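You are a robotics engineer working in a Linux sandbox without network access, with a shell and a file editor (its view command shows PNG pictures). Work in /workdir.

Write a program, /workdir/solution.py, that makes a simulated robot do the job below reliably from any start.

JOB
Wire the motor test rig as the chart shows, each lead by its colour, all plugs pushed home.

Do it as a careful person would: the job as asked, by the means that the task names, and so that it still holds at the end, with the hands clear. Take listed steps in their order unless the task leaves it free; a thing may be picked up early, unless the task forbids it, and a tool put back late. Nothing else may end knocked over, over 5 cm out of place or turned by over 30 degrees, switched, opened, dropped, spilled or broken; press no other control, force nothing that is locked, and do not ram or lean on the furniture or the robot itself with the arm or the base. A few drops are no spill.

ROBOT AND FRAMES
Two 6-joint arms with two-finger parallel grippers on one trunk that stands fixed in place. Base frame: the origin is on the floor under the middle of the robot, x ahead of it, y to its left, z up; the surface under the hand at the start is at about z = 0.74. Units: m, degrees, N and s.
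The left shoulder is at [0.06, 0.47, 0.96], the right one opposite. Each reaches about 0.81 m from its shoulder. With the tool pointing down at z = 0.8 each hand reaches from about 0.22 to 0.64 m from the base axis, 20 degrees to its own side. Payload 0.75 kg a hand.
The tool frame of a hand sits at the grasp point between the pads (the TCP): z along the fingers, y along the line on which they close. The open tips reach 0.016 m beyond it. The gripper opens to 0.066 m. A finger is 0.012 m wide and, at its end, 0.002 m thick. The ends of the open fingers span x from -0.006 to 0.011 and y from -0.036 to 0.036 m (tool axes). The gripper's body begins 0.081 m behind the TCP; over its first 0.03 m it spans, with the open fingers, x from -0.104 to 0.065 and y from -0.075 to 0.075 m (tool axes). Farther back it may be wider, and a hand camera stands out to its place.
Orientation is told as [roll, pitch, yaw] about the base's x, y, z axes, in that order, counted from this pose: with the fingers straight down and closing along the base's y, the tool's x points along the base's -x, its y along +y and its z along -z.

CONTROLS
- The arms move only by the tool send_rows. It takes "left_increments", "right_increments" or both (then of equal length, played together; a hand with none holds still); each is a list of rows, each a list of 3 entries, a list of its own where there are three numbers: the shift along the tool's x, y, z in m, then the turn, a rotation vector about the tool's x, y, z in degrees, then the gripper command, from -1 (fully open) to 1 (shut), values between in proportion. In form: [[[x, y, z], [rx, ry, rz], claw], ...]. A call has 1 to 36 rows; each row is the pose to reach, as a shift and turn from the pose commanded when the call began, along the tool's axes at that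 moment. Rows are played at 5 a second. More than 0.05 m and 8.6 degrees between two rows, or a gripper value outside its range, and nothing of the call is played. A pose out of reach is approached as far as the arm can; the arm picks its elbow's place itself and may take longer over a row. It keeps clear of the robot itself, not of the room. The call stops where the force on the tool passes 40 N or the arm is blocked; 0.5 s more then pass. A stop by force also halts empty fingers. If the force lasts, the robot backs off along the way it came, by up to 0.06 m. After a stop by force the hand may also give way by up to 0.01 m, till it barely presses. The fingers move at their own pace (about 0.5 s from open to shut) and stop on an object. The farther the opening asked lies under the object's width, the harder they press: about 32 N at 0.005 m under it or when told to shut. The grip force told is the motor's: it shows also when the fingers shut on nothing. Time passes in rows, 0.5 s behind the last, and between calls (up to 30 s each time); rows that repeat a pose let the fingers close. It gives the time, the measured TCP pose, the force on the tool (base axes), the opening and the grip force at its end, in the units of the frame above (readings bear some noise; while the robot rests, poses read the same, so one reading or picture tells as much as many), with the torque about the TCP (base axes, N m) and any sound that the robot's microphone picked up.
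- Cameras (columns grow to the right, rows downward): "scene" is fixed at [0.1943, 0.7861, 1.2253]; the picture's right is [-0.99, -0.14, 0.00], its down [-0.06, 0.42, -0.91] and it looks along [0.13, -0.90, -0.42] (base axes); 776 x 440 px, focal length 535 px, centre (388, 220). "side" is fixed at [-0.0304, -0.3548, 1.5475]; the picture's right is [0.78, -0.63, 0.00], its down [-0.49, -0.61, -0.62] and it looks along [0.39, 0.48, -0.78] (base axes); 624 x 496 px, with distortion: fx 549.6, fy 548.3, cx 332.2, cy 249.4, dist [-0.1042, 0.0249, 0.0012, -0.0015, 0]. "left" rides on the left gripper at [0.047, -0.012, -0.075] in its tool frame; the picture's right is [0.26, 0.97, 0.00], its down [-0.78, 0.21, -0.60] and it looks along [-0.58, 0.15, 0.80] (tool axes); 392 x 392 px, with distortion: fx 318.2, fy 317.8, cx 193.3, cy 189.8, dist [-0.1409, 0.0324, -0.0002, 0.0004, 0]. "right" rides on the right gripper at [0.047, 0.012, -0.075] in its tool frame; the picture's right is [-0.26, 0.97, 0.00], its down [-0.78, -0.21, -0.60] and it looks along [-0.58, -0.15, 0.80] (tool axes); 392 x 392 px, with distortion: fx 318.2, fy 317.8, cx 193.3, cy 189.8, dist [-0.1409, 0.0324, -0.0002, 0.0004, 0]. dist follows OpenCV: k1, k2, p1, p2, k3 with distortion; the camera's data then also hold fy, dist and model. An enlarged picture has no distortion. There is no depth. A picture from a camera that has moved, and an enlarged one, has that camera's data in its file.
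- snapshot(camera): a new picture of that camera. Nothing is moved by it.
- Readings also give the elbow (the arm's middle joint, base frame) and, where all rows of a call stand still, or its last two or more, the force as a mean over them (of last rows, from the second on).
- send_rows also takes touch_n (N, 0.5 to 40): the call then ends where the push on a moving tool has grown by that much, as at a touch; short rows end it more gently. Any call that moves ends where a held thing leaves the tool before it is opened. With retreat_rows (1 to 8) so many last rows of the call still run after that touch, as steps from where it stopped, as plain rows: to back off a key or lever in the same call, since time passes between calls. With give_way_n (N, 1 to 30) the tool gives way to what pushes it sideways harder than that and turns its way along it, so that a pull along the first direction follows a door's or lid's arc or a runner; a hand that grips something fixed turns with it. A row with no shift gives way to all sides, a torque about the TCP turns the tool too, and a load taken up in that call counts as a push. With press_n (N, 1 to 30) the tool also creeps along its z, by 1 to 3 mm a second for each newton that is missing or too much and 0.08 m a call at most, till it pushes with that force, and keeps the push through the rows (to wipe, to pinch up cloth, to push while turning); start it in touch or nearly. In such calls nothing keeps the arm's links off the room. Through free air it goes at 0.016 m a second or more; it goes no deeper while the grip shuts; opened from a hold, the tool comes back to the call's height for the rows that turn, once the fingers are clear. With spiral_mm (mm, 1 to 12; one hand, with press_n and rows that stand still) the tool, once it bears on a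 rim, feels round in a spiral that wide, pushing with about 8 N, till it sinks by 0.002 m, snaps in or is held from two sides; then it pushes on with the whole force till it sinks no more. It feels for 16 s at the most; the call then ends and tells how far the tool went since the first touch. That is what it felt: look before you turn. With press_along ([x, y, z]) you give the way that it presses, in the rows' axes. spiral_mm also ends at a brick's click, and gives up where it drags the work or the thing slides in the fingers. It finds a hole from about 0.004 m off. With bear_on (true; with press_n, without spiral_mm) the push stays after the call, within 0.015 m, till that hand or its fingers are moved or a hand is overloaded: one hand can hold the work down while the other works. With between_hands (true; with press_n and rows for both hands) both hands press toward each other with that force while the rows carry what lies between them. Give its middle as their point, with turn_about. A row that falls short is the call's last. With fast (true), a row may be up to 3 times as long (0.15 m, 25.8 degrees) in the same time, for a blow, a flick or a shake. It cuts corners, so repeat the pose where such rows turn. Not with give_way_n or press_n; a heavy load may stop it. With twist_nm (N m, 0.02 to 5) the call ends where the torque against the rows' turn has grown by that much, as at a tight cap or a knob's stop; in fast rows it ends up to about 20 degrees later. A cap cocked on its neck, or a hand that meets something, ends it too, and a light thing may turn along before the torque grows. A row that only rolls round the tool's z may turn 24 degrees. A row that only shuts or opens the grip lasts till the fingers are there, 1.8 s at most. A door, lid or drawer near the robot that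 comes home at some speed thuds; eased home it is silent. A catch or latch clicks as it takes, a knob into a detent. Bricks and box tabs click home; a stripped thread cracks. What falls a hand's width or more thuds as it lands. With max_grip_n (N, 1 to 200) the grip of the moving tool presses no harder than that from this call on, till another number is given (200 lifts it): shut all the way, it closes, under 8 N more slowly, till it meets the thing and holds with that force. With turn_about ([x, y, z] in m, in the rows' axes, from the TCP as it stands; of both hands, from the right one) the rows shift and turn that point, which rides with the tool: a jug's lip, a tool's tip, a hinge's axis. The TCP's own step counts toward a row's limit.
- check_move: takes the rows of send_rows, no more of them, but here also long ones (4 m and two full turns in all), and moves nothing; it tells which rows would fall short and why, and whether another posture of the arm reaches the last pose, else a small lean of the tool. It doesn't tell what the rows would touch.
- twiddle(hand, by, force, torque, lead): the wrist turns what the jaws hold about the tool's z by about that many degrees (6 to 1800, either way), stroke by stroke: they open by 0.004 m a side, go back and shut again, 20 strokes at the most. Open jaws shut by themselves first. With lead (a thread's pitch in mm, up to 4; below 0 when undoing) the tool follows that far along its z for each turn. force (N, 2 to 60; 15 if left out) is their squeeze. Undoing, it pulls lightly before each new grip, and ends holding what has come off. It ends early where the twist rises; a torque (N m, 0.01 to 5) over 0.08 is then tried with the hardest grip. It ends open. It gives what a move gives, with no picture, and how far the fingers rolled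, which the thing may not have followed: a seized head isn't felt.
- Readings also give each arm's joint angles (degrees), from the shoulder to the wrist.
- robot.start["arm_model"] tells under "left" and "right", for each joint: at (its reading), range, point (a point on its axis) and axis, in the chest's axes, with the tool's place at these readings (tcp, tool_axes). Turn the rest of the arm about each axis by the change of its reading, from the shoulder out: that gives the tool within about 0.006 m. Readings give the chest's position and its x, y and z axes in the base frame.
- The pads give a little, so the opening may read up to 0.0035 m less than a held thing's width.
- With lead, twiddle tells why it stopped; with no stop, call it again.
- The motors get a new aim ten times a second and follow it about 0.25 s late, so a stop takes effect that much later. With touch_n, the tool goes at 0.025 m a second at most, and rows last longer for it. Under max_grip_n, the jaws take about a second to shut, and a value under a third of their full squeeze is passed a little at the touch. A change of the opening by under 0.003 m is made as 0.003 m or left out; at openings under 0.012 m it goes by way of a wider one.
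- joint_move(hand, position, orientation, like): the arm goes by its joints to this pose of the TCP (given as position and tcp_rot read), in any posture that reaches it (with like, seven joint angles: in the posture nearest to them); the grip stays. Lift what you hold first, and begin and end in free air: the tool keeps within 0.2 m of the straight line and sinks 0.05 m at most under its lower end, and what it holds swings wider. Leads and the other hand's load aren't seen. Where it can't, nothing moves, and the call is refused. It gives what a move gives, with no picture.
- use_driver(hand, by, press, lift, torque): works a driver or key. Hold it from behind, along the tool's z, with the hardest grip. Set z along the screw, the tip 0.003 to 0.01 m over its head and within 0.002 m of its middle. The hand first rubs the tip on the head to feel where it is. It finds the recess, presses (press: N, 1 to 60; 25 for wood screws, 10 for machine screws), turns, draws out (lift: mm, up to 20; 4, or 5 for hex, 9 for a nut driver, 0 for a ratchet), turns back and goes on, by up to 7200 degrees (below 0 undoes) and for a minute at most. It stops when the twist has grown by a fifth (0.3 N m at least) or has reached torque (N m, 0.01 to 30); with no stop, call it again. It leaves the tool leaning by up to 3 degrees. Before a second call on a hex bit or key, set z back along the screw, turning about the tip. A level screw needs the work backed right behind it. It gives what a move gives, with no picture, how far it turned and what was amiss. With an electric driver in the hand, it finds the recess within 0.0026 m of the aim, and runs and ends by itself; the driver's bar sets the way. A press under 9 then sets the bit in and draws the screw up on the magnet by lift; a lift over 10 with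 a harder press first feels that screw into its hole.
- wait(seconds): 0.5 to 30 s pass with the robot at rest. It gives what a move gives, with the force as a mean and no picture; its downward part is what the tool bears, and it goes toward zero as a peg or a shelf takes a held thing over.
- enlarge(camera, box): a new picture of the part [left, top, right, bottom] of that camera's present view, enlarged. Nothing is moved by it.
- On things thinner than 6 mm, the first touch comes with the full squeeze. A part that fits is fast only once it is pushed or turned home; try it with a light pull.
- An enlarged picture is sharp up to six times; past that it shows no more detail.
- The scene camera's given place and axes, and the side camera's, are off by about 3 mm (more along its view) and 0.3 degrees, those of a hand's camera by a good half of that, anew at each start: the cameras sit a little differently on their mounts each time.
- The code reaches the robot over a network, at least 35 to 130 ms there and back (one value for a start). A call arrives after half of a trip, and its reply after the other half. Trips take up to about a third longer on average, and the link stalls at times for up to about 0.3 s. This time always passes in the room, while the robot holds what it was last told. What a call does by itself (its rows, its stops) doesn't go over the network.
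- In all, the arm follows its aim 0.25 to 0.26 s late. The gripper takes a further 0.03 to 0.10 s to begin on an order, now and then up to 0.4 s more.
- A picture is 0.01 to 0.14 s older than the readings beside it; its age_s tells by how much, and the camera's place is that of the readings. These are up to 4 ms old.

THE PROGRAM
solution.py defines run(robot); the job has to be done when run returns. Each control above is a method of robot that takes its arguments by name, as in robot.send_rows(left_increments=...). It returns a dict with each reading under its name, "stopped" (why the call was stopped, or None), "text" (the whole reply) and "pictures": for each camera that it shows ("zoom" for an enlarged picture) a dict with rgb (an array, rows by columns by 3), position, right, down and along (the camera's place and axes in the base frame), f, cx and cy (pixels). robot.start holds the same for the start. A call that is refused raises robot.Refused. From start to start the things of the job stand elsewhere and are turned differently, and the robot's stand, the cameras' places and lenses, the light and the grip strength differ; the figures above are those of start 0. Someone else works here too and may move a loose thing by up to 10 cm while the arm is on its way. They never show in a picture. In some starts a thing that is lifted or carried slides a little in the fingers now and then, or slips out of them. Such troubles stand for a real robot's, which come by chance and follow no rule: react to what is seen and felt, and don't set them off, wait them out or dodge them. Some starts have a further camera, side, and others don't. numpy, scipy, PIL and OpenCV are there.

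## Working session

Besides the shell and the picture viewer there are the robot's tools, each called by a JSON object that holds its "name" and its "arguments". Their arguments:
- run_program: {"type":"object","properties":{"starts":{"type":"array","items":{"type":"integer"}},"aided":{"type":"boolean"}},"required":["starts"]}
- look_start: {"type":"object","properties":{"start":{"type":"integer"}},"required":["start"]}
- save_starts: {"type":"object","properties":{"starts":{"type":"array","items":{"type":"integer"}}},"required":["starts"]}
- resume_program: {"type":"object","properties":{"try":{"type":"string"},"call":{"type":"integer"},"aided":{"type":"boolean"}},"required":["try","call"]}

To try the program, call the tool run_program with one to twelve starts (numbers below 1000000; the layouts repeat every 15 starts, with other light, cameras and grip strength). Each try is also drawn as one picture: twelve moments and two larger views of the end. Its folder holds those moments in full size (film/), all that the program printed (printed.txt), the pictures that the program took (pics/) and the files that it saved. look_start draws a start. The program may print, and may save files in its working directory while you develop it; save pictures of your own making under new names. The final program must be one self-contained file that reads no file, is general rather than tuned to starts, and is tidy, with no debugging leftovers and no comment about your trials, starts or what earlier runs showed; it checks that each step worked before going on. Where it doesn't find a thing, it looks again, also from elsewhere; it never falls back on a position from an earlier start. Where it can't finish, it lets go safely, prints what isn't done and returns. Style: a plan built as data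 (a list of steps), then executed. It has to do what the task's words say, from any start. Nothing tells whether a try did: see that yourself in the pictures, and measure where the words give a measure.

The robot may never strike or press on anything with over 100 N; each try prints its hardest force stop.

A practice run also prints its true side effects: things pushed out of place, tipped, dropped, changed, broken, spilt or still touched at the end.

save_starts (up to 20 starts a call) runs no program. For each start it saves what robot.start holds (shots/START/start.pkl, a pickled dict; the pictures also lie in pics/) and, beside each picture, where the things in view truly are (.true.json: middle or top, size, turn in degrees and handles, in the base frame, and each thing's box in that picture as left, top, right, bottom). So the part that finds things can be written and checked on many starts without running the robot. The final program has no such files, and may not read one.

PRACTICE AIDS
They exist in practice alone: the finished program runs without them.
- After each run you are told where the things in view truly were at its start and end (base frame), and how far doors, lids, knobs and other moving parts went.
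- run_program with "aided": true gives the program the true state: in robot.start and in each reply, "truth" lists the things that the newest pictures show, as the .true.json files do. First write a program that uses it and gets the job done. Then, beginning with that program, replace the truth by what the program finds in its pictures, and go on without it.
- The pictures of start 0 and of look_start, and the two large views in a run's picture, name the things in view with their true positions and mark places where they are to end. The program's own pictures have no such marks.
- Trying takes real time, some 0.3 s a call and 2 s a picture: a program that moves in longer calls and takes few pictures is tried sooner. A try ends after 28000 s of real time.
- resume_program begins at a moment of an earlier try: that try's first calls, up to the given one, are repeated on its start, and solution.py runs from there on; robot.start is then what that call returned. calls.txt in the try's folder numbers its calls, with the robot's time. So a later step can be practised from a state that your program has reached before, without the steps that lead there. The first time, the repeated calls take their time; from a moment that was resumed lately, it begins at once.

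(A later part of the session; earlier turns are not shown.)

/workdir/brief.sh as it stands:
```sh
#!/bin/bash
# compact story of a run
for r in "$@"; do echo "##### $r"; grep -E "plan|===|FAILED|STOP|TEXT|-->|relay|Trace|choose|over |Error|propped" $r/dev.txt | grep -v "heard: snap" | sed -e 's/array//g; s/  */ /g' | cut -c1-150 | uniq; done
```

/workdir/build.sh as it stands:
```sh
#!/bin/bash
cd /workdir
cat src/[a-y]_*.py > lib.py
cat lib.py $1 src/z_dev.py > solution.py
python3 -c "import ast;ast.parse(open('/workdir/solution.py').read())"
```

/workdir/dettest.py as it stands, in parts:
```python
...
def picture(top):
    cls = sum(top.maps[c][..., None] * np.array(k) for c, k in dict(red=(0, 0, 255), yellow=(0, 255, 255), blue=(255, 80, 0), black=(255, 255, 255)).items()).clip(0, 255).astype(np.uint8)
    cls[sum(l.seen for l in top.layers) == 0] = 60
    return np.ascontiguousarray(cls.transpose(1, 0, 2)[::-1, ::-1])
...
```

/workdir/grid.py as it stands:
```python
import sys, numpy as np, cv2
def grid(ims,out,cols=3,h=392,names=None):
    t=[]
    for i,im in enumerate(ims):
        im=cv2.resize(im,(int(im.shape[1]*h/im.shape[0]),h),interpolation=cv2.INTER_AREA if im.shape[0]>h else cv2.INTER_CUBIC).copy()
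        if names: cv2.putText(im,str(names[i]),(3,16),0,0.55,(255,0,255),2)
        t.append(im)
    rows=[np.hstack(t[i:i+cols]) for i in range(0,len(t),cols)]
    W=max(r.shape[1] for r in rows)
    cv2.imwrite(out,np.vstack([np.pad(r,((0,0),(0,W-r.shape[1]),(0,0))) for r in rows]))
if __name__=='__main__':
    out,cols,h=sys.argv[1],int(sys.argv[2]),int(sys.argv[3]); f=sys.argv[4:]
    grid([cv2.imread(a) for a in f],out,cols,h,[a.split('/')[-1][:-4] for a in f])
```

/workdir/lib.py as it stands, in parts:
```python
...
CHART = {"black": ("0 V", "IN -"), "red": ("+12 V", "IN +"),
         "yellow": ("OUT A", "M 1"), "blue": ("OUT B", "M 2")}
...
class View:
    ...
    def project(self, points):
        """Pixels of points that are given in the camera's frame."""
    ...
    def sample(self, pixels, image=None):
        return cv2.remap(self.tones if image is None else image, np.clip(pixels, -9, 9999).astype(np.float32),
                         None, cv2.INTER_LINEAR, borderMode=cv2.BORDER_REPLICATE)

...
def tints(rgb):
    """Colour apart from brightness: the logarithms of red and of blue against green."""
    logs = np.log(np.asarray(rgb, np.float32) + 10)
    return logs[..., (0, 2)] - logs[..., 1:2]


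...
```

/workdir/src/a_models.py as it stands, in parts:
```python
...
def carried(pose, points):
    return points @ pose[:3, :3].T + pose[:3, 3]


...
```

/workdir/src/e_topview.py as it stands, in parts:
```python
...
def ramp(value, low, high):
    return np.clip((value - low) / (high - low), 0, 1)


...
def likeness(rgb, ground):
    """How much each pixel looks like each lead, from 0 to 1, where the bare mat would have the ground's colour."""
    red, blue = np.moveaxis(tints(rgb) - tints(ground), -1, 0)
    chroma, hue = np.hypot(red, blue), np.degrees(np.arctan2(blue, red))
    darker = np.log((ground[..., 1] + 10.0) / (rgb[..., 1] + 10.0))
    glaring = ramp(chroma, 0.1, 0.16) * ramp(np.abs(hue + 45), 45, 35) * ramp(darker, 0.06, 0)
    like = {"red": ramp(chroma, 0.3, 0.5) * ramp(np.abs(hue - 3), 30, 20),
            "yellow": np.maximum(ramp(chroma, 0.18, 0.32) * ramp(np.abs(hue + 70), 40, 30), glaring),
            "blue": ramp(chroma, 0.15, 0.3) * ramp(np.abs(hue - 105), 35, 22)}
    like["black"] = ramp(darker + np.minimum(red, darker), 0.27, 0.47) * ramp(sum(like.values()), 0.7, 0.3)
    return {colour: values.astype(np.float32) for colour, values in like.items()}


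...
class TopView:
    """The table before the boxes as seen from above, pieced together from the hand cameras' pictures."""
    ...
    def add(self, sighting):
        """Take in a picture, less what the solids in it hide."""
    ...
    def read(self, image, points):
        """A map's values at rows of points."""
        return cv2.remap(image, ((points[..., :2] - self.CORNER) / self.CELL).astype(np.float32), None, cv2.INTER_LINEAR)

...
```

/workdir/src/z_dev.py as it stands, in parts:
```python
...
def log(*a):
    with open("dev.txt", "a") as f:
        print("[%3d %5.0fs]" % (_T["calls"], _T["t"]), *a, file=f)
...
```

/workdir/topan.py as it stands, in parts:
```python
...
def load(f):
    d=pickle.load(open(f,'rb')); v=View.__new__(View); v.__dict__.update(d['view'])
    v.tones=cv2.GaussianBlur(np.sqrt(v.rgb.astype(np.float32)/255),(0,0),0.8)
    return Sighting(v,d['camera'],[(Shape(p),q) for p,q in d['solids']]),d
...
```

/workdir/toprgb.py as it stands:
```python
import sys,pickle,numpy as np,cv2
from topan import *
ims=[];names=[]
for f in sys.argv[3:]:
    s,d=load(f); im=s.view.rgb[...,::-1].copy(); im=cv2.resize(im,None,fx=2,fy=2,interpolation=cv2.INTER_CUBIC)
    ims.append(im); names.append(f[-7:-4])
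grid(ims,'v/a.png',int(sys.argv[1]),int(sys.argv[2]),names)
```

{"name": "run_program", "arguments": {"starts": [0,12,13], "aided": true}}

```text
start 0: the program ran to its end; ended at 506 s after 375 calls; force stops 0; side effects: none; picture: runs/016_start0/film.png
truly, at the start (base frame, m): black test lead middle [0.238, 0.041, 0.743]; black banana plug middle [0.322, 0.092, 0.746], turned -74.0 degrees; black banana plug middle [0.337, 0.042, 0.746], turned -74.0 degrees; red test lead middle [0.239, 0.265, 0.743]; red banana plug middle [0.337, 0.282, 0.746], turned -95.0 degrees; red banana plug middle [0.332, 0.23, 0.746], turned -95.0 degrees; yellow test lead middle [0.268, -0.193, 0.743]; yellow banana plug middle [0.351, -0.138, 0.746], turned -72.0 degrees; yellow banana plug middle [0.367, -0.187, 0.746], turned -72.0 degrees; blue test lead middle [0.29, -0.096, 0.743]; blue banana plug middle [0.36, -0.026, 0.746], turned -61.0 degrees; blue banana plug middle [0.386, -0.072, 0.746], turned -61.0 degrees; wiring chart middle [0.668, 0.005, 0.873], turned -90.0 degrees; blue resistor block middle [0.362, -0.448, 0.765], turned -90.0 degrees; transistor block middle [0.432, -0.448, 0.766], turned -90.0 degrees
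truly, at the end (base frame, m): black test lead middle [0.375, 0.167, 0.76]; black banana plug middle [0.45, 0.267, 0.774], turned -90.0 degrees; black banana plug middle [0.45, 0.064, 0.774], turned -90.0 degrees; red test lead middle [0.36, 0.163, 0.758]; red banana plug middle [0.45, 0.223, 0.774], turned -90.0 degrees; red banana plug middle [0.45, 0.106, 0.774], turned -90.0 degrees; yellow test lead middle [0.365, -0.061, 0.76]; yellow banana plug middle [0.45, 0.016, 0.774], turned -90.0 degrees; yellow banana plug middle [0.45, -0.143, 0.774], turned -90.0 degrees; blue test lead middle [0.365, -0.106, 0.758]; blue banana plug middle [0.45, -0.026, 0.774], turned -90.0 degrees; blue banana plug middle [0.45, -0.187, 0.774], turned -90.0 degrees; blue resistor block middle [0.362, -0.448, 0.765], turned -90.0 degrees; capacitor block middle [0.362, -0.5, 0.766], turned -90.0 degrees; transistor block middle [0.432, -0.448, 0.766], turned -90.0 degrees; lamp block middle [0.362, -0.552, 0.768], turned -90.0 degrees

start 12: the program ran to its end; ended at 533 s after 385 calls; force stops 0; side effects: none; picture: runs/016_start12/film.png
truly, at the start (base frame, m): black test lead middle [0.297, 0.144, 0.743]; black banana plug middle [0.377, 0.2, 0.746], turned -72.0 degrees; black banana plug middle [0.395, 0.152, 0.746], turned -70.0 degrees; red test lead middle [0.248, 0.226, 0.743]; red banana plug middle [0.319, 0.294, 0.746], turned -61.0 degrees; red banana plug middle [0.344, 0.249, 0.746], turned -61.0 degrees; yellow test lead middle [0.284, -0.079, 0.743]; yellow banana plug middle [0.378, -0.05, 0.746], turned -88.0 degrees; yellow banana plug middle [0.38, -0.102, 0.746], turned -88.0 degrees; blue test lead middle [0.282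, 0.125, 0.745]; blue banana plug middle [0.379, 0.086, 0.746], turned -125.0 degrees; blue banana plug middle [0.339, 0.051, 0.746], turned -121.0 degrees; wiring chart middle [0.663, 0.12, 0.873], turned -90.0 degrees
truly, at the end (base frame, m): black test lead middle [0.375, 0.215, 0.761]; black banana plug middle [0.45, 0.317, 0.774], turned -90.0 degrees; black banana plug middle [0.45, 0.114, 0.774], turned -90.0 degrees; red test lead middle [0.36, 0.213, 0.759]; red banana plug middle [0.45, 0.273, 0.774], turned -90.0 degrees; red banana plug middle [0.45, 0.156, 0.774], turned -90.0 degrees; yellow test lead middle [0.368, -0.024, 0.758]; yellow banana plug middle [0.45, 0.066, 0.774], turned -90.0 degrees; yellow banana plug middle [0.45, -0.093, 0.774], turned -90.0 degrees; blue test lead middle [0.381, -0.038, 0.759]; blue banana plug middle [0.45, 0.024, 0.774], turned -90.0 degrees; blue banana plug middle [0.45, -0.137, 0.774], turned -90.0 degrees; blue resistor block middle [0.362, -0.398, 0.765], turned -90.0 degrees; capacitor block middle [0.362, -0.45, 0.766], turned -90.0 degrees; lamp block middle [0.362, -0.502, 0.768], turned -90.0 degrees; transistor block middle [0.432, -0.398, 0.766], turned -90.0 degrees

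start 13: the program ran to its end; ended at 846 s after 566 calls; force stops 0; side effects: none; picture: runs/016_start13/film.png
truly, at the start (base frame, m): black test lead middle [0.265, 0.052, 0.744]; black banana plug middle [0.358, 0.017, 0.746], turned -125.0 degrees; black banana plug middle [0.326, -0.025, 0.746], turned -125.0 degrees; red test lead middle [0.267, 0.117, 0.744]; red banana plug middle [0.345, 0.181, 0.746], turned -63.0 degrees; red banana plug middle [0.361, 0.133, 0.746], turned -64.0 degrees; yellow test lead middle [0.318, -0.362, 0.743]; yellow banana plug middle [0.384, -0.288, 0.746], turned -57.0 degrees; yellow banana plug middle [0.412, -0.331, 0.746], turned -57.0 degrees; blue test lead middle [0.333, 0.03, 0.743]; blue banana plug middle [0.428, 0.001, 0.746], turned -123.0 degrees; blue banana plug middle [0.4, -0.042, 0.746], turned -123.0 degrees; wiring chart middle [0.646, -0.089, 0.873], turned -89.0 degrees; blue resistor block middle [0.362, -0.548, 0.765], turned -90.0 degrees
truly, at the end (base frame, m): black test lead middle [0.375, 0.064, 0.761]; black banana plug middle [0.45, 0.167, 0.774], turned -90.0 degrees; black banana plug middle [0.45, -0.036, 0.774], turned -90.0 degrees; red test lead middle [0.36, 0.064, 0.758]; red banana plug middle [0.45, 0.123, 0.774], turned -90.0 degrees; red banana plug middle [0.45, 0.006, 0.774], turned -90.0 degrees; yellow test lead middle [0.365, -0.163, 0.758]; yellow banana plug middle [0.45, -0.084, 0.774], turned -90.0 degrees; yellow banana plug middle [0.45, -0.243, 0.774], turned -90.0 degrees; blue test lead middle [0.365, -0.206, 0.759]; blue banana plug middle [0.45, -0.126, 0.774], turned -90.0 degrees; blue banana plug middle [0.45, -0.287, 0.774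], turned -90.0 degrees; blue resistor block middle [0.362, -0.548, 0.765], turned -90.0 degrees; capacitor block middle [0.362, -0.6, 0.766], turned -90.0 degrees; transistor block middle [0.432, -0.548, 0.766], turned -90.0 degrees; block holder middle [0.397, -0.6, 0.748], turned -90.0 degrees
```

```bash
cd /workdir; cp solution.py v/solution_016.py; ./brief.sh runs/016_start0 runs/016_start12 runs/016_start13; cat runs/016_start13/printed.txt
```

```text
##### runs/016_start0
[ 37 50s] over {}
[ 37 50s] plan ('black', 'red', 'blue', 'yellow')
[ 37 50s] === connect black ['0 V', 'IN -']
[ 43 64s] choose [-142.5 51.5] 16 ('5.6 left tilt 25 along -3', [0.0, 0.0], [0.0, 0.0])
[ 43 64s] choose [-128.3 1.1] 15 ('5.0 left tilt 20 along -3', [0.0, 0.0], [-24.0, 0.0])
[ 43 64s] --> 0 V
[ 72 100s] === connect black ['IN -']
[ 78 108s] choose [-146. 51.9] -81 ('4.5 left tilt 25 along -3', [0.0, 0.0], [-24.0, 0.0])
[ 78 108s] --> IN -
[107 151s] === connect red ['+12 V', 'IN +']
[113 159s] choose [-128.2 242.9] -4 ('4.0 left tilt 10 along -3', [0.0, 0.0], [-0.0, 0.0])
[113 159s] choose [-133.2 191.1] -4 ('5.0 left tilt 20 along -3', [0.0, 0.0], [-24.0, 0.0])
[113 159s] --> IN +
[142 198s] === connect red ['+12 V']
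[148 206s] choose [-135.6 218.6] 71 ('7.9 left tilt 30 along -3', [0.0, 0.0], [-24.0, 0.0])
[148 206s] --> +12 V
[194 262s] === connect blue ['OUT B', 'M 2']
[201 274s] choose [-104.6 -67.9] 28 ('10.0 right tilt 30 along -3', [0.0, 0.0], [0.0, -0.0])
[201 274s] choose [ -79.1 -113.4] 28 ('7.8 right tilt 30 along -3', [0.0, 0.0], [-24.0, -0.0])
[201 274s] --> M 2
[230 310s] === connect blue ['OUT B']
[237 319s] choose [-103.7 -76.5] 57 ('5.9 right tilt 25 along -3', [0.0, 0.0], [-24.0, 0.0])
[237 319s] --> OUT B
[266 361s] === connect yellow ['OUT A', 'M 1']
[274 372s] choose [-113.8 -178.8] 19 ('-8.5 right tilt 20 along -3', [-30.0, 0.0], [-54.0, -0.0])
[274 372s] choose [ -97.6 -228.8] 18 ('4.4 right tilt 20 along -3', [0.0, 0.0], [-24.0, 0.0])
[274 372s] --> OUT A
[307 421s] === connect yellow ['M 1']
[313 429s] choose [-136.8 -187.6] -73 ('1.2 right tilt 30 along -3', [-80.0, 0.0], [-104.0, -0.0])
[313 429s] --> M 1
##### runs/016_start12
[ 36 48s] over {('yellow', 'blue'): 2, ('blue', 'black'): 2}
[ 36 48s] plan ('yellow', 'blue', 'black', 'red')
[ 36 48s] === connect yellow ['OUT A', 'M 1']
[ 39 60s] choose [ -86. -138.9] 3 ('-0.9 left tilt 30 along -3', [0.0, 0.0], [0.0, 0.0])
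[ 39 60s] choose [ -85.6 -191.6] 1 ('10.0 right tilt 30 along -3', [0.0, 0.0], [0.0, 0.0])
[ 39 60s] --> OUT A
[ 71 104s] === connect yellow ['M 1']
[ 78 116s] choose [ -83.6 -179. ] -53 ('5.1 right tilt 25 along -3', [0.0, 0.0], [-24.0, 0.0])
[ 78 116s] --> M 1
[108 155s] === connect blue ['OUT B', 'M 2']
[115 167s] choose [-85.8 -1.9] -35 ('5.6 left tilt 25 along -3', [0.0, 0.0], [-12.0, -0.0])
[115 167s] choose [-124.3 -38.1] -31 None
[115 167s] --> OUT B
[144 208s] === connect blue ['M 2']
[167 250s] choose [-29. -64.5] 28 ('3.3 right tilt 30 along -3', [-30.0, 0.0], [-66.0, -0.0])
[167 250s] --> M 2
[207 300s] === connect black ['0 V', 'IN -']
[211 307s] choose [-87.7 108.9] 17 ('6.3 left tilt 20 along -3', [0.0, 0.0], [0.0, 0.0])
[211 307s] choose [-70.5 60.3] 19 ('10.0 left tilt 30 along -3', [0.0, 0.0], [0.0, 0.0])
[211 307s] --> 0 V
[242 346s] === connect black ['IN -']
[248 355s] choose [-75.2 75.4] -46 ('1.7 left tilt 15 along -3', [0.0, 0.0], [-24.0, 0.0])
[248 355s] --> IN -
[254 364s] flat 0.76 propped 0.80 [ 0.8 0.6 -0.8] mm [ 3.5 -1.9 -0.2] deg
[277 397s] === connect red ['+12 V', 'IN +']
[283 404s] choose [-145.3 203.4] 28 ('8.5 left tilt 25 along -3', [0.0, 0.0], [-0.0, 0.0])
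[283 404s] choose [-120.9 158. ] 27 ('1.4 left tilt 20 along -3', [-15.0, 0.0], [-39.0, 0.0])
[283 404s] --> IN +
[286 409s] flat 0.77 propped 0.88 [ 1.4 1.3 -1.8] mm [ 3.1 -1.1 0.5] deg
[293 415s] flat 0.76 propped 0.76 [-1.1 -0.3 1. ] mm [-0.5 -0.5 -0.2] deg
[319 451s] === connect red ['+12 V']
[325 459s] choose [-139.4 200.3] 70 ('6.6 left tilt 25 along -3', [0.0, 0.0], [0.0, 0.0])
[325 459s] --> +12 V
##### runs/016_start13
[ 37 52s] over {('black', 'blue'): 4, ('red', 'black'): 1, ('blue', 'black'): 2}
[ 37 52s] plan ('red', 'black', 'yellow', 'blue')
[ 37 52s] === connect red ['+12 V', 'IN +']
[ 39 60s] choose [-120.4 238.8] 28 ('10.0 left tilt 30 along -3', [0.0, 0.0], [-0.0, 0.0])
[ 39 60s] choose [-104.3 190.9] 26 ('9.1 left tilt 30 along -3', [0.0, 0.0], [0.0, 0.0])
[ 39 60s] --> IN +
[ 68 101s] === connect red ['+12 V']
[ 75 110s] choose [-116.2 226.6] 64 ('10.0 left tilt 30 along -3', [0.0, 0.0], [0.0, 0.0])
[ 75 110s] --> +12 V
[106 153s] === connect black ['0 V', 'IN -']
[123 189s] choose [-107.5 78.3] -36 ('-10.3 left tilt 10 along -8', [-80.0, 30.0], [-116.0, 30.0])
[123 189s] choose [-138.1 36.6] -34 ('3.4 right tilt 20 along -3', [-30.0, 0.0], [-30.0, 0.0])
[123 189s] --> IN -
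[160 241s] === connect black ['0 V']
[172 263s] choose [-271.1 133.7] -89 None
[172 263s] FAILED connect ['black'] the black plug lies where no hand can take it
[172 263s] === connect black ['0 V']
[184 287s] choose [-270.3 51.8] 97 None
[184 287s] FAILED connect ['black'] the black plug lies where no hand can take it
[184 287s] === connect black ['0 V']
[197 314s] choose [-274.6 47.5] -108 None
[197 314s] FAILED connect ['black'] the black plug lies where no hand can take it
[197 314s] === connect yellow ['OUT A', 'M 1']
[204 329s] choose [ -81.5 -229.1] 34 ('3.9 right tilt 10 along -3', [0.0, 0.0], [0.0, 0.0])
[204 329s] choose [ -52.9 -273.4] 32 ('3.2 right tilt 10 along -3', [0.0, 0.0], [-14.4, 9.2])
[204 329s] --> OUT A
[234 372s] === connect yellow ['M 1']
[241 382s] choose [ -87.6 -202.4] -60 ('4.7 right tilt 30 along -3', [-45.0, 0.0], [-45.0, 0.0])
[241 382s] --> M 1
[275 425s] === connect blue ['OUT B', 'M 2']
[296 473s] choose [-33.5 67.5] -36 None
[296 473s] choose [-65.1 19.5] -32 ('-3.2 right tilt 25 along 2', [-30.0, 0.0], [-42.0, 0.0])
[296 473s] --> M 2
[357 550s] === connect blue ['OUT B']
[363 559s] choose [-97.8 -33.5] 62 ('-8.1 right tilt 20 along -3', [-60.0, -15.0], [-72.0, -15.0])
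[363 559s] --> OUT B
[368 569s] flat 0.31 propped 0.54 [-1.4 10.8 -1.8] mm [16. 14.8 2.7] deg
[368 569s] FAILED connect ['blue'] the blue plug is not where it was seen
[370 574s] === connect blue ['OUT B']
[376 584s] choose [-109.3 -16.9] 69 ('-0.6 right tilt 25 along -3', [-60.0, -30.0], [-60.0, -30.0])
[376 584s] --> OUT B
[381 595s] flat 0.48 propped 0.56 [ 3.6 12.4 4.6] mm [3. 6.8 1.4] deg
[381 595s] FAILED connect ['blue'] the blue plug is not where it was seen
[383 601s] === connect blue ['OUT B']
[390 612s] choose [-119.2 -7.2] 77 ('6.4 right tilt 30 along -3', [0.0, 0.0], [-24.0, 0.0])
[390 612s] --> OUT B
[451 686s] === connect black ['0 V']
[467 717s] choose [-107.3 103.3] 74 ('0.5 left tilt 10 along -3', [0.0, 0.0], [0.0, 0.0])
[467 717s] --> 0 V
```

View /workdir/runs/016_start13/film.png

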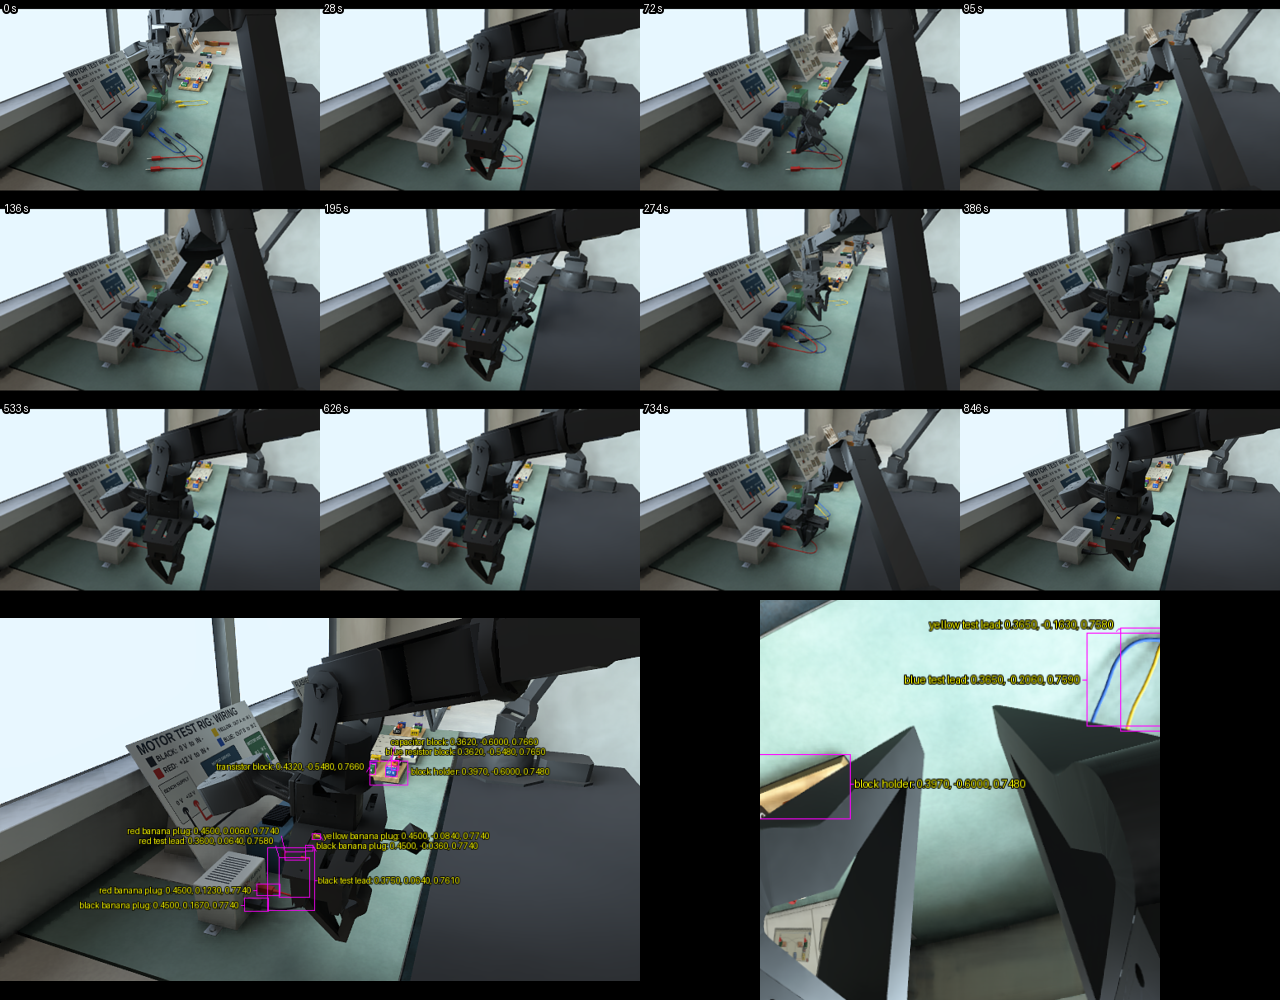

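```bash
cd /workdir && awk '/^\[160/,/^\[173/' runs/016_start13/dev.txt | grep -v " go \| fit " | cut -c1-170 | head -60; ls runs/016_start13/tops | grep pkl | tr '\n' ' '; python3 toprgb.py 4 330 runs/016_start13/tops/16[1-9].pkl runs/016_start13/tops/17[0-2].pkl
```

```text
[160   241s] === connect black ['0 V']
[162   243s]    cand black [-171.5   19.5] -128 blob 0.45 [0.43] TRUE[-76 -66  -3] -154
[162   243s]    cand black [-84.5   3. ] 36 blob 0.45 [0.4] TRUE[-69 -18 -30] 38
[162   243s]    cand black [-174.5   -9. ] -100 blob 0.42 [0.32] TRUE[-80 -94  -3] -132
[164   246s]    cand black [-171.5   19.5] -128 blob 0.45 [0.43 0.36] TRUE[-76 -66  -3] -154
[164   246s]    cand black [-174.5   -9. ] -100 blob 0.42 [0.32 0.36] TRUE[-80 -93  -3] -133
[164   246s]    cand black [-150.5   49.5] 60 blob 0.42 [0.36 0.48] TRUE[-56 -37  -3] 25
[167   253s]    cand black [-168.5   25.5] -132 blob 0.46 [0.33 0.22 0.12] TRUE[-73 -61  -3] -157
[167   253s]    cand black [-174.5   -9. ] -100 blob 0.43 [0.32 0.36] TRUE[-80 -93  -3] -133
[167   253s]    cand black [-138.5  -33. ] -148 blob 0.42 [0.33] TRUE[ -45 -118   -3] 176
[170   260s]    cand black [-158.    40.5] 64 blob 0.44 [0.33 0.29 0.24 0.43] TRUE[-64 -53  -3] 27
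[170   260s]    cand black [-174.5   -4.5] -108 blob 0.43 [0.32 0.37 0.35] TRUE[-79 -90  -3] -135
[170   260s]    cand black [-146.  -33.] -20 blob 0.37 [0.39 0.13] TRUE[ -58 -118   -3] -50
[172   263s]    cand black [-273.5   45. ] 100 blob 0.83 [0.47] TRUE[-181  -50   -3] 75
[172   263s]    cand black [-270.5  130.5] -96 blob 0.79 [0.72] TRUE[-178   45   -3] -120
[172   263s]    cand black [-279.5   24. ] -88 blob 0.67 [0.49] TRUE[-187  -72   -3] -119
[172   263s] choose [-271.1  133.7] -89 None
[172   263s] choose [-271.1  133.7] -89 None
[172   263s] FAILED connect ['black'] the black plug lies where no hand can take it
[172   263s] === connect black ['0 V']
[175   274s]    cand black [-158.    40.5] 64 blob 0.48 [0.24] TRUE[-65 -48  -3] 32
[175   274s]    cand black [-176.    9.] -124 blob 0.41 [0.28] TRUE[-83 -79  -3] -156
[177   276s]    cand black [-159.5   39. ] 64 blob 0.47 [0.29 0.16] TRUE[-67 -49  -3] 32
[177   276s]    cand black [-177.5    6. ] -124 blob 0.37 [0.26] TRUE[-85 -82  -3] -156
[180   280s]    cand black [-158.    40.5] 64 blob 0.45 [0.24 0.31 0.43] TRUE[-64 -51  -3] 24
[180   280s]    cand black [-89.    4.5] 40 blob 0.45 [0.47] TRUE[  3 -81  -3] 13
[180   280s]    cand black [-174.5   -7.5] -104 blob 0.44 [0.47] TRUE[-78 -90  -3] -134
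[182   283s]    cand black [-249.5  375. ] -172 blob 0.56 [0.44] TRUE[-158  284   -3] 150
[182   283s]    cand black [-44.  382.5] 8 blob 0.47 [0.38] TRUE[ 49 292  -3] -32
[182   283s]    cand black [-86.  382.5] 176 blob 0.46 [0.] TRUE[  7 294  -3] 144
[184   287s]    cand black [-275.  300.] 104 blob 0.87 [0.39] TRUE[-180  213   -3] 69
[184   287s]    cand black [-273.5  154.5] -100 blob 0.76 [0.28] TRUE[-181   66   -3] -132
[184   287s]    cand black [-269.    49.5] 96 blob 0.68 [0.69] TRUE[-178  -37   -3] 65
[184   287s] choose [-270.3   51.8] 97 None
[184   287s] choose [-270.3   51.8] 97 None
[184   287s] FAILED connect ['black'] the black plug lies where no hand can take it
[184   287s] === connect black ['0 V']
[186   293s]    cand black [-158.   39.] 64 blob 0.46 [0.42] TRUE[-65 -51  -3] 26
[186   293s]    cand black [-176.     7.5] -124 blob 0.44 [0.22] TRUE[-83 -81  -3] -156
[186   293s]    cand black [-174.5   -7.5] -104 blob 0.44 [0.33] TRUE[-79 -90  -3] -135
[188   295s]    cand black [-158.   39.] 64 blob 0.46 [0.42 0.33] TRUE[-65 -51  -3] 26
[188   295s]    cand black [-176.     7.5] -124 blob 0.45 [0.22 0.36] TRUE[-80 -77  -3] -151
[188   295s]    cand black [-174.5   -7.5] -104 blob 0.44 [0.33 0.35] TRUE[-79 -89  -3] -134
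[192   304s]    cand black [-167.    25.5] -132 blob 0.45 [0.29 0.27 0.35] TRUE[-70 -61  -3] -159
[192   304s]    cand black [-174.5   -7.5] -104 blob 0.44 [0.33 0.35 0.38] TRUE[-80 -93  -3] -134
[192   304s]    cand black [-140.   -31.5] -148 blob 0.39 [0.4] TRUE[ -45 -116   -3] 178
[195   311s]    cand black [-174.5   -7.5] -104 blob 0.45 [0.33 0.35 0.38] TRUE[-80 -93  -3] -134
[195   311s]    cand black [-152.    46.5] 60 blob 0.44 [0.43 0.48 0.   0.42] TRUE[-57 -39  -3] 26
[195   311s]    cand black [-140.   -31.5] -148 blob 0.39 [0.4] TRUE[ -45 -116   -3] 178
[197   314s]    cand black [-273.5   42. ] -100 blob 0.88 [0.45] TRUE[-182  -41   -3] -140
[197   314s]    cand black [-273.5  189. ] 100 blob 0.87 [0.] TRUE[-181  101   -3] 68
[197   314s]    cand black [-276.5  133.5] -108 blob 0.60 [0.36] TRUE[-184   48   -3] -146
[197   314s] choose [-274.6   47.5] -108 None
[197   314s] choose [-274.6   47.5] -108 None
[197   314s] FAILED connect ['black'] the black plug lies where no hand can take it
[197   314s] === connect yellow ['OUT A', 'M 1']
[200   323s]    cand yellow [ -81.5 -229.5] 32 blob 1.27 [0.8] TRUE[ 1  1 -2] 1
[200   323s]    cand yellow [ -51.5 -273. ] 32 blob 1.26 [0.82] TRUE[ 2  0 -2] -0
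[200   323s]    cand yellow [-110.  -313.5] -140 blob 0.49 [0.4] TRUE[-57 -38  -2] 177
[200   323s]    cand yellow [-158.  -340.5] -144 blob 0.47 [0.21] TRUE[-103  -67   -2] -177
025.pkl 027.pkl 029.pkl 031.pkl 035.pkl 037.pkl 039.pkl 070.pkl 072.pkl 075.pkl 108.pkl 110.pkl 113.pkl 116.pkl 120.pkl 123.pkl 162.pkl 164.pkl 167.pkl 170.pkl 172.pkl 175.pkl 177.pkl 180.pkl 182.pkl 184.pkl 186.pkl 188.pkl 192.pkl 195.pkl 197.pkl 200.pkl 202.pkl 204.pkl 237.pkl 239.pkl 241.pkl 277.pkl 279.pkl 281.pkl 284.pkl 286.pkl 290.pkl 293.pkl 296.pkl 359.pkl 361.pkl 363.pkl 372.pkl 374.pkl 376.pkl 385.pkl 387.pkl 390.pkl 453.pkl 455.pkl 458.pkl 462.pkl 464.pkl 467.pkl 
```

View /workdir/v/a.png

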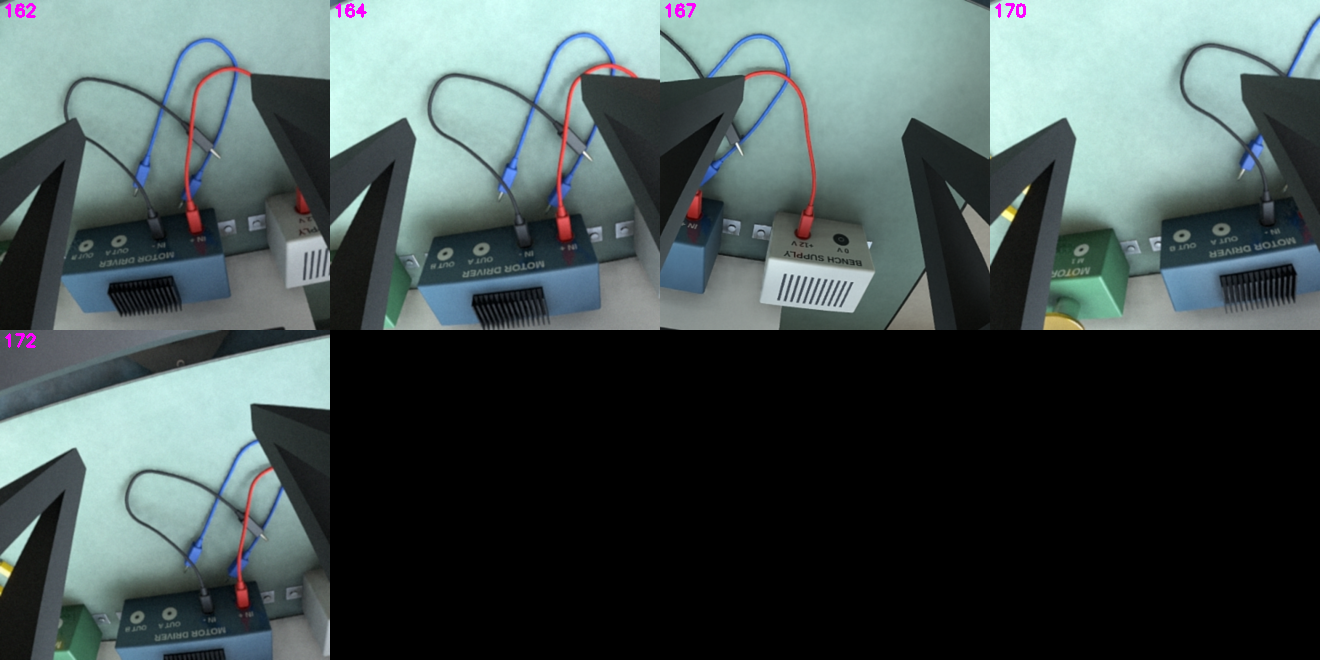

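```bash
cd /workdir && python3 - <<'E'
import cv2, numpy as np, pickle
ims=[]
for n in (162,167,172):
    im=cv2.imread('runs/016_start13/tops/%d.png'%n)
    h,w=im.shape[:2]
    ims.append(cv2.resize(im[:, 150:400],None,fx=2,fy=2,interpolation=cv2.INTER_NEAREST))
d=pickle.load(open('runs/016_start13/tops/162.pkl','rb'))
rgb=d['view']['rgb']; print(rgb.shape)
c=cv2.resize(rgb[110:240,180:300,::-1],None,fx=4,fy=4,interpolation=cv2.INTER_CUBIC)
out=np.hstack(ims); 
out=np.vstack([out,np.pad(c,((0,0),(0,out.shape[1]-c.shape[1]),(0,0)))])
cv2.imwrite('v/a.png',out)
for p in [(165,238),(170,245),(175,250),(160,232),(150,270),(200,270)]: print(p,rgb[p])
E
cat dettest.py topan.py | head -80
```

```text
(392, 392, 3)
(165, 238) [ 99 106 113]
(170, 245) [ 97 105 113]
(175, 250) [ 91 100 106]
(160, 232) [ 92  99 108]
(150, 270) [124 151 149]
(200, 270) [105 129 126]
"""offline test of TopView.blobs / plugs on saved scans"""
from topan import *
import os,time,builtins
def seqs(run):
    out=[]
    for f in sorted(glob.glob(run+'/tops/*.pkl'),key=lambda f:int(os.path.basename(f)[:-4])):
        s,d=load(f)
        if d['n']==1: out.append([])
        out[-1].append((os.path.basename(f)[:-4],s,d))
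    return out
def loose(d,c): return [level(0,0,0)@p for p in d['truth'][c] if p[2,3]<.025]
def picture(top):
    cls = sum(top.maps[c][..., None] * np.array(k) for c, k in dict(red=(0, 0, 255), yellow=(0, 255, 255), blue=(255, 80, 0), black=(255, 255, 255)).items()).clip(0, 255).astype(np.uint8)
    cls[sum(l.seen for l in top.layers) == 0] = 60
    return np.ascontiguousarray(cls.transpose(1, 0, 2)[::-1, ::-1])
if __name__=='__main__':
  T,F=[],[]
  for run in sys.argv[1:]:
    for q,seq in enumerate(seqs(run)):
        top=TopView()
        for k,(name,s,d) in enumerate(seq[:6]):
            top.add(s)
            if k not in (0,min(len(seq),6)-1): continue
            if q==0 and k==5:
                builtins.log=print; top.crossings(); builtins.log=lambda *a:None
            for c in CHART:
                if set(CHART[c])<=d['filled']: continue
                truth=[p for _,_,dd in seq for p in loose(dd,c)]
                for b,sc in top.plugs(c,3):
                    g=min((gap(t,b) for t in truth),key=lambda g:norm(g[:2]),default=np.ones(6))
                    (T if norm(g[:2])<.014 else F).append((sc,run[-7:],name,k,c,np.round(b[:2,3]*1e3),np.round(g[:2]*1e3),round((g[5]/DEG+90)%180-90)))
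  T.sort(key=lambda t:t[0]);F.sort(key=lambda t:-t[0])
  print(len(T),len(F),np.percentile([t[0] for t in T],[5,10,25,50,75]), 'yaw err',np.percentile([abs(t[-1]) for t in T],[50,90,100]))
  for t in T[:16]: print('T %.2f'%t[0],*t[1:])
  for t in F[:14]: print('F %.2f'%t[0],*t[1:])
import builtins
builtins.log=lambda *a:None; builtins.mm=builtins.six=builtins.truth_gap=lambda *a:0
from lib import *
import pickle,sys,glob
from grid import grid
def load(f):
    d=pickle.load(open(f,'rb')); v=View.__new__(View); v.__dict__.update(d['view'])
    v.tones=cv2.GaussianBlur(np.sqrt(v.rgb.astype(np.float32)/255),(0,0),0.8)
    return Sighting(v,d['camera'],[(Shape(p),q) for p,q in d['solids']]),d
if __name__=='__main__':
    ims=[]
    for f in sys.argv[1:]:
        s,d=load(f)
        for c,T in d['truth'].items():
            for p in T:
                p=level(-.003,0,0)@p
                if p[2,3]>.015: continue
                pts=carried(inv(s.camera)@p,patch(-.012,.012,-.004,.004)+(0,0,.005)); px=s.view.project(pts)
                if not s.view.shows(px).all() or hidden(pts,s.solids,.002).any(): continue
                rgb=np.median(s.view.sample(px[None],s.view.rgb)[0],0)
                g=np.median(s.view.sample(s.view.project(carried(inv(s.camera)@p,patch(-.02,.02,-.025,.025)))[None],s.view.rgb)[0],0)
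                t=tints(rgb)-tints(g); print(f[-7:-4],c,rgb,g,'chroma %.2f hue %.0f dark %.2f'%(np.hypot(*t),np.degrees(np.arctan2(t[1],t[0])),np.log((g[1]+10)/(rgb[1]+10))))
                u,v=px.mean(0).astype(int); ims.append(cv2.resize(np.pad(s.view.rgb,((40,40),(40,40),(0,0)))[v:v+80,u:u+80,::-1],(200,200),interpolation=cv2.INTER_CUBIC))
    grid(ims,'v/a.png',8,200)
```

View /workdir/v/a.png

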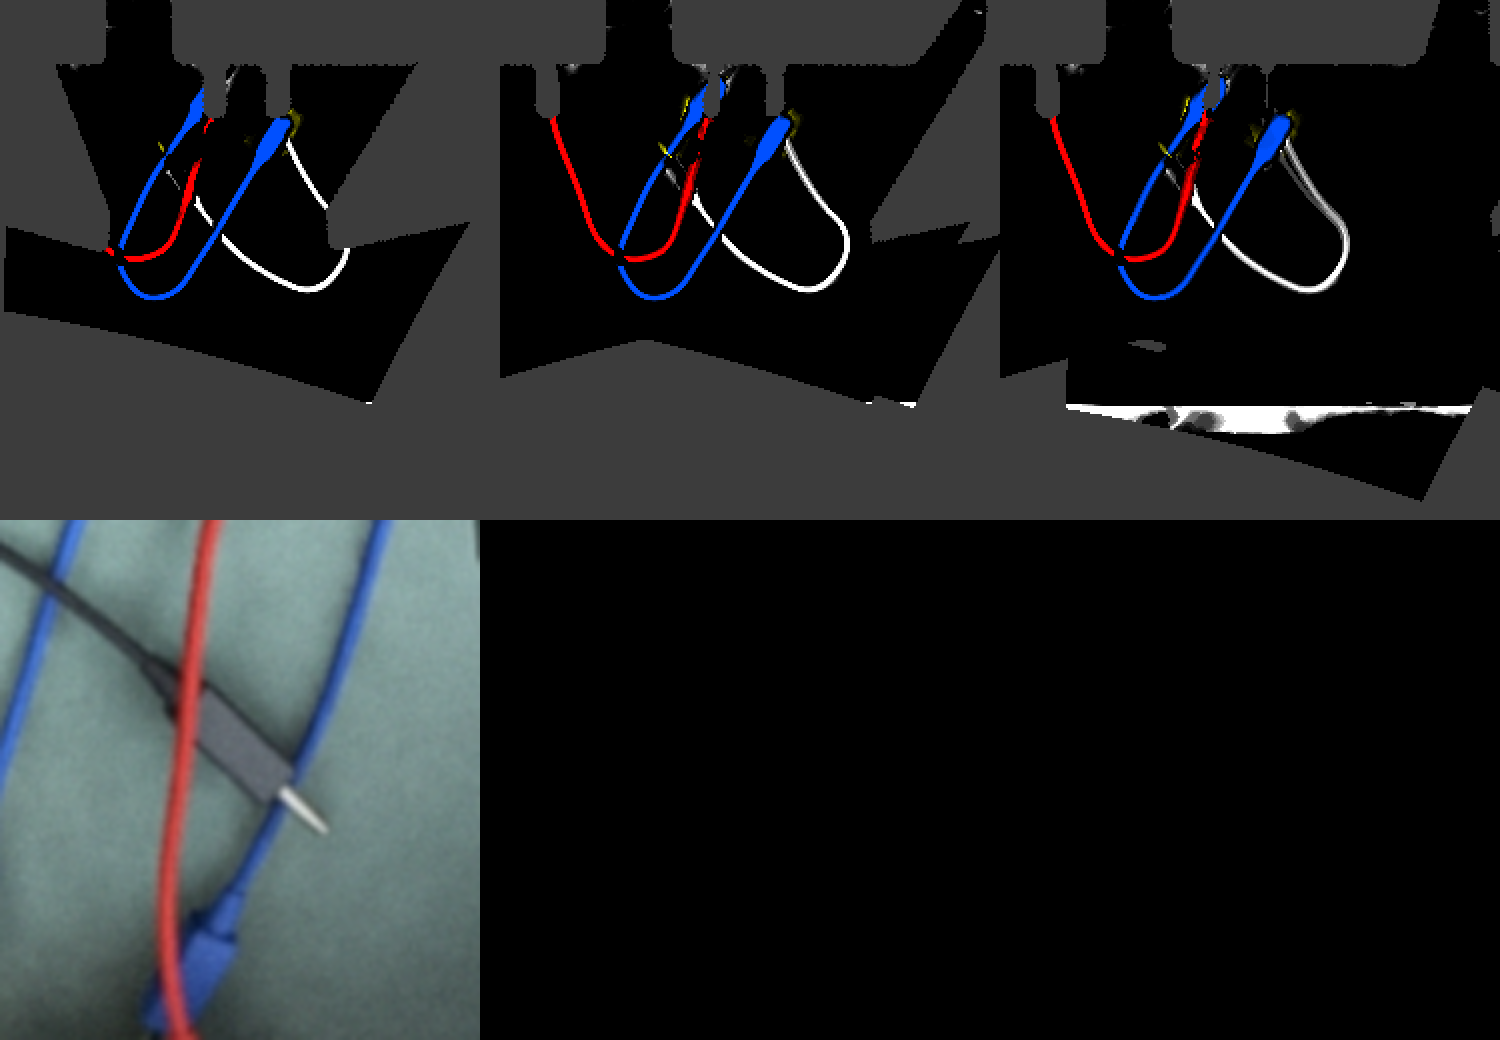

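```bash
cd /workdir && python3 - <<'E'
import re
p='src/e_topview.py'; s=open(p).read()
s=s.replace('''    like["black"] = ramp(darker + np.minimum(red, darker), 0.27, 0.47) * ramp(sum(like.values()), 0.7, 0.3)
''','''    grey = ramp(chroma, 0.07, 0.13) * ramp(np.abs(hue - 32), 35, 25) * ramp(darker, 0.02, 0.12)
    like["black"] = np.maximum(ramp(darker + np.minimum(red, darker), 0.27, 0.47), grey) * ramp(sum(like.values()), 0.7, 0.3)
''')
open(p,'w').write(s)
E
./build.sh /dev/null; cat > t9.py <<'E'
from dettest import *
ims=[]
for run,names in [('runs/016_start13',['162','172','182','184','197']),('runs/016_start12',['209']),('runs/016_start0',['039','074'])]:
  for n in names:
    f=sorted(glob.glob(run+'/tops/*.pkl'),key=lambda f:abs(int(os.path.basename(f)[:-4])-int(n)))[0]
    s,d=load(f); top=TopView(); top.add(s); ims.append(picture(top))
    pts=carried(inv(s.camera),top.points); rgb=s.view.sample(s.view.project(pts),s.view.rgb)
    ims.append(np.ascontiguousarray((rgb*(top.layers[0].seen[...,None]>0)).astype(np.uint8)[...,::-1].transpose(1,0,2)[::-1,::-1]))
grid(ims,'v/a.png',4,173)
E
python3 t9.py
```

```text
(no output)
```

View /workdir/v/a.png

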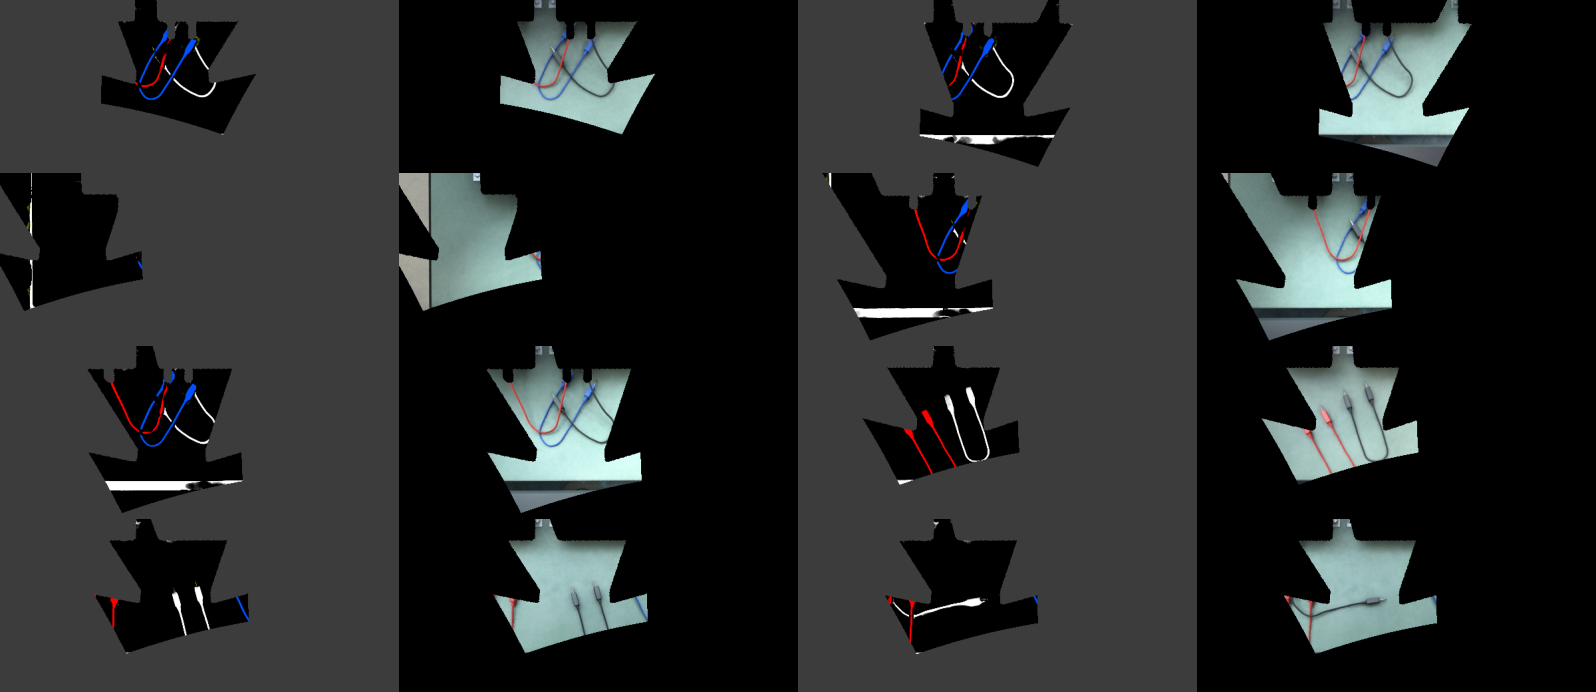

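```bash
cd /workdir && cat > t10.py <<'E'
from dettest import *
import lib
cap={}
_l=lib.likeness
def L(rgb,g): cap['rgb'],cap['g']=rgb,g; return _l(rgb,g)
lib.likeness=L
_m=lib.on_mat
def M(rgb,seen): cap['raw']=rgb; cap['usual']=np.median(rgb[seen],0); return _m(rgb,seen)
lib.on_mat=M
for n in ['162','164','167','172','197']:
    s,d=load('runs/016_start13/tops/%s.pkl'%n); top=TopView(); top.add(s)
    p=[p for p in d['truth']['black'] if p[2,3]<.02][0]
    for x in (-.01,0,.01):
        i,j=((carried(p,np.array([x,0,0]))[:2]-top.CORNER)/top.CELL).round().astype(int)
        a,g=cap['rgb'][j,i],cap['g'][j,i]; t=tints(a)-tints(g)
        print(n,a,g,t.round(2),'dark %.2f'%np.log((g[1]+10.)/(a[1]+10.)),{c:round(float(top.maps[c][j,i]),2) for c in CHART})
    if n in('172','197'):
        for x in np.arange(-.255,-.33,-.01):
            i,j=((np.array([x,.1])-top.CORNER)/top.CELL).round().astype(int)
            a=cap['raw'][j,i]; print('   ',round(x,3),a,(tints(a)-tints(cap['usual'])).round(2),cap['usual'])
E
python3 t10.py
```

```text
162 [195  72  71] [110 120 120] [ 1.   -0.01] dark 0.46 {'black': 0.0, 'red': 1.0, 'yellow': 0.0, 'blue': 0.0}
162 [ 99 107 114] [105 115 117] [0.01 0.04] dark 0.07 {'black': 0.0, 'red': 0.0, 'yellow': 0.0, 'blue': 0.0}
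162 [ 95 104 110] [104 112 117] [-0.01  0.01] dark 0.07 {'black': 0.0, 'red': 0.0, 'yellow': 0.0, 'blue': 0.0}
164 [147  49  47] [134 147 147] [ 1.07 -0.03] dark 0.98 {'black': 0.0, 'red': 1.0, 'yellow': 0.0, 'blue': 0.0}
164 [125 136 146] [128 140 145] [0.01 0.03] dark 0.03 {'black': 0.0, 'red': 0.0, 'yellow': 0.0, 'blue': 0.0}
164 [126 136 145] [124 138 145] [0.03 0.01] dark 0.01 {'black': 0.0, 'red': 0.0, 'yellow': 0.0, 'blue': 0.0}
167 [ 92 115 118] [ 95 118 123] [-0.01 -0.01] dark 0.02 {'black': 0.0, 'red': 0.0, 'yellow': 0.0, 'blue': 0.0}
167 [ 89 110 117] [ 91 114 125] [ 0.01 -0.03] dark 0.03 {'black': 0.0, 'red': 0.0, 'yellow': 0.0, 'blue': 0.0}
167 [ 89  99 106] [ 90 113 127] [ 0.11 -0.05] dark 0.12 {'black': 0.0, 'red': 0.0, 'yellow': 0.0, 'blue': 0.0}
172 [86 36 37] [120 129 133] [ 0.8  -0.01] dark 1.11 {'black': 0.0, 'red': 1.0, 'yellow': 0.0, 'blue': 0.0}
172 [117 126 136] [114 125 130] [0.02 0.03] dark -0.01 {'black': 0.0, 'red': 0.0, 'yellow': 0.0, 'blue': 0.0}
172 [113 124 134] [113 123 130] [-0.01  0.02] dark -0.01 {'black': 0.0, 'red': 0.0, 'yellow': 0.0, 'blue': 0.0}
    -0.255 [185 226 223] [-0.02 -0.  ] [144. 172. 170.]
    -0.265 [121 131 134] [0.09 0.03] [144. 172. 170.]
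    -0.275 [26 36 41] [-0.08  0.11] [144. 172. 170.]
    -0.285 [23 32 36] [-0.07  0.1 ] [144. 172. 170.]
    -0.295 [19 27 31] [-0.08  0.11] [144. 172. 170.]
    -0.305 [18 25 27] [-0.06  0.07] [144. 172. 170.]
    -0.315 [25 28 29] [0.08 0.04] [144. 172. 170.]
    -0.325 [34 34 33] [ 0.17 -0.01] [144. 172. 170.]
197 [93 38 37] [132 147 149] [ 0.86 -0.03] dark 1.19 {'black': 0.0, 'red': 1.0, 'yellow': 0.0, 'blue': 0.0}
197 [126 141 150] [126 140 145] [-0.01  0.03] dark -0.01 {'black': 0.0, 'red': 0.0, 'yellow': 0.0, 'blue': 0.0}
197 [121 138 146] [125 140 146] [-0.02  0.01] dark 0.01 {'black': 0.0, 'red': 0.0, 'yellow': 0.0, 'blue': 0.0}
    -0.255 [189 233 227] [-0.02 -0.02] [146. 176. 175.]
    -0.265 [135 151 150] [ 0.07 -0.  ] [146. 176. 175.]
    -0.275 [29 42 45] [-0.11  0.06] [146. 176. 175.]
    -0.285 [29 42 45] [-0.11  0.06] [146. 176. 175.]
    -0.295 [120 135 142] [0.07 0.05] [146. 176. 175.]
    -0.305 [118 131 140] [0.08 0.07] [146. 176. 175.]
    -0.315 [113 128 135] [0.06 0.05] [146. 176. 175.]
    -0.325 [113 127 134] [0.07 0.06] [146. 176. 175.]
```

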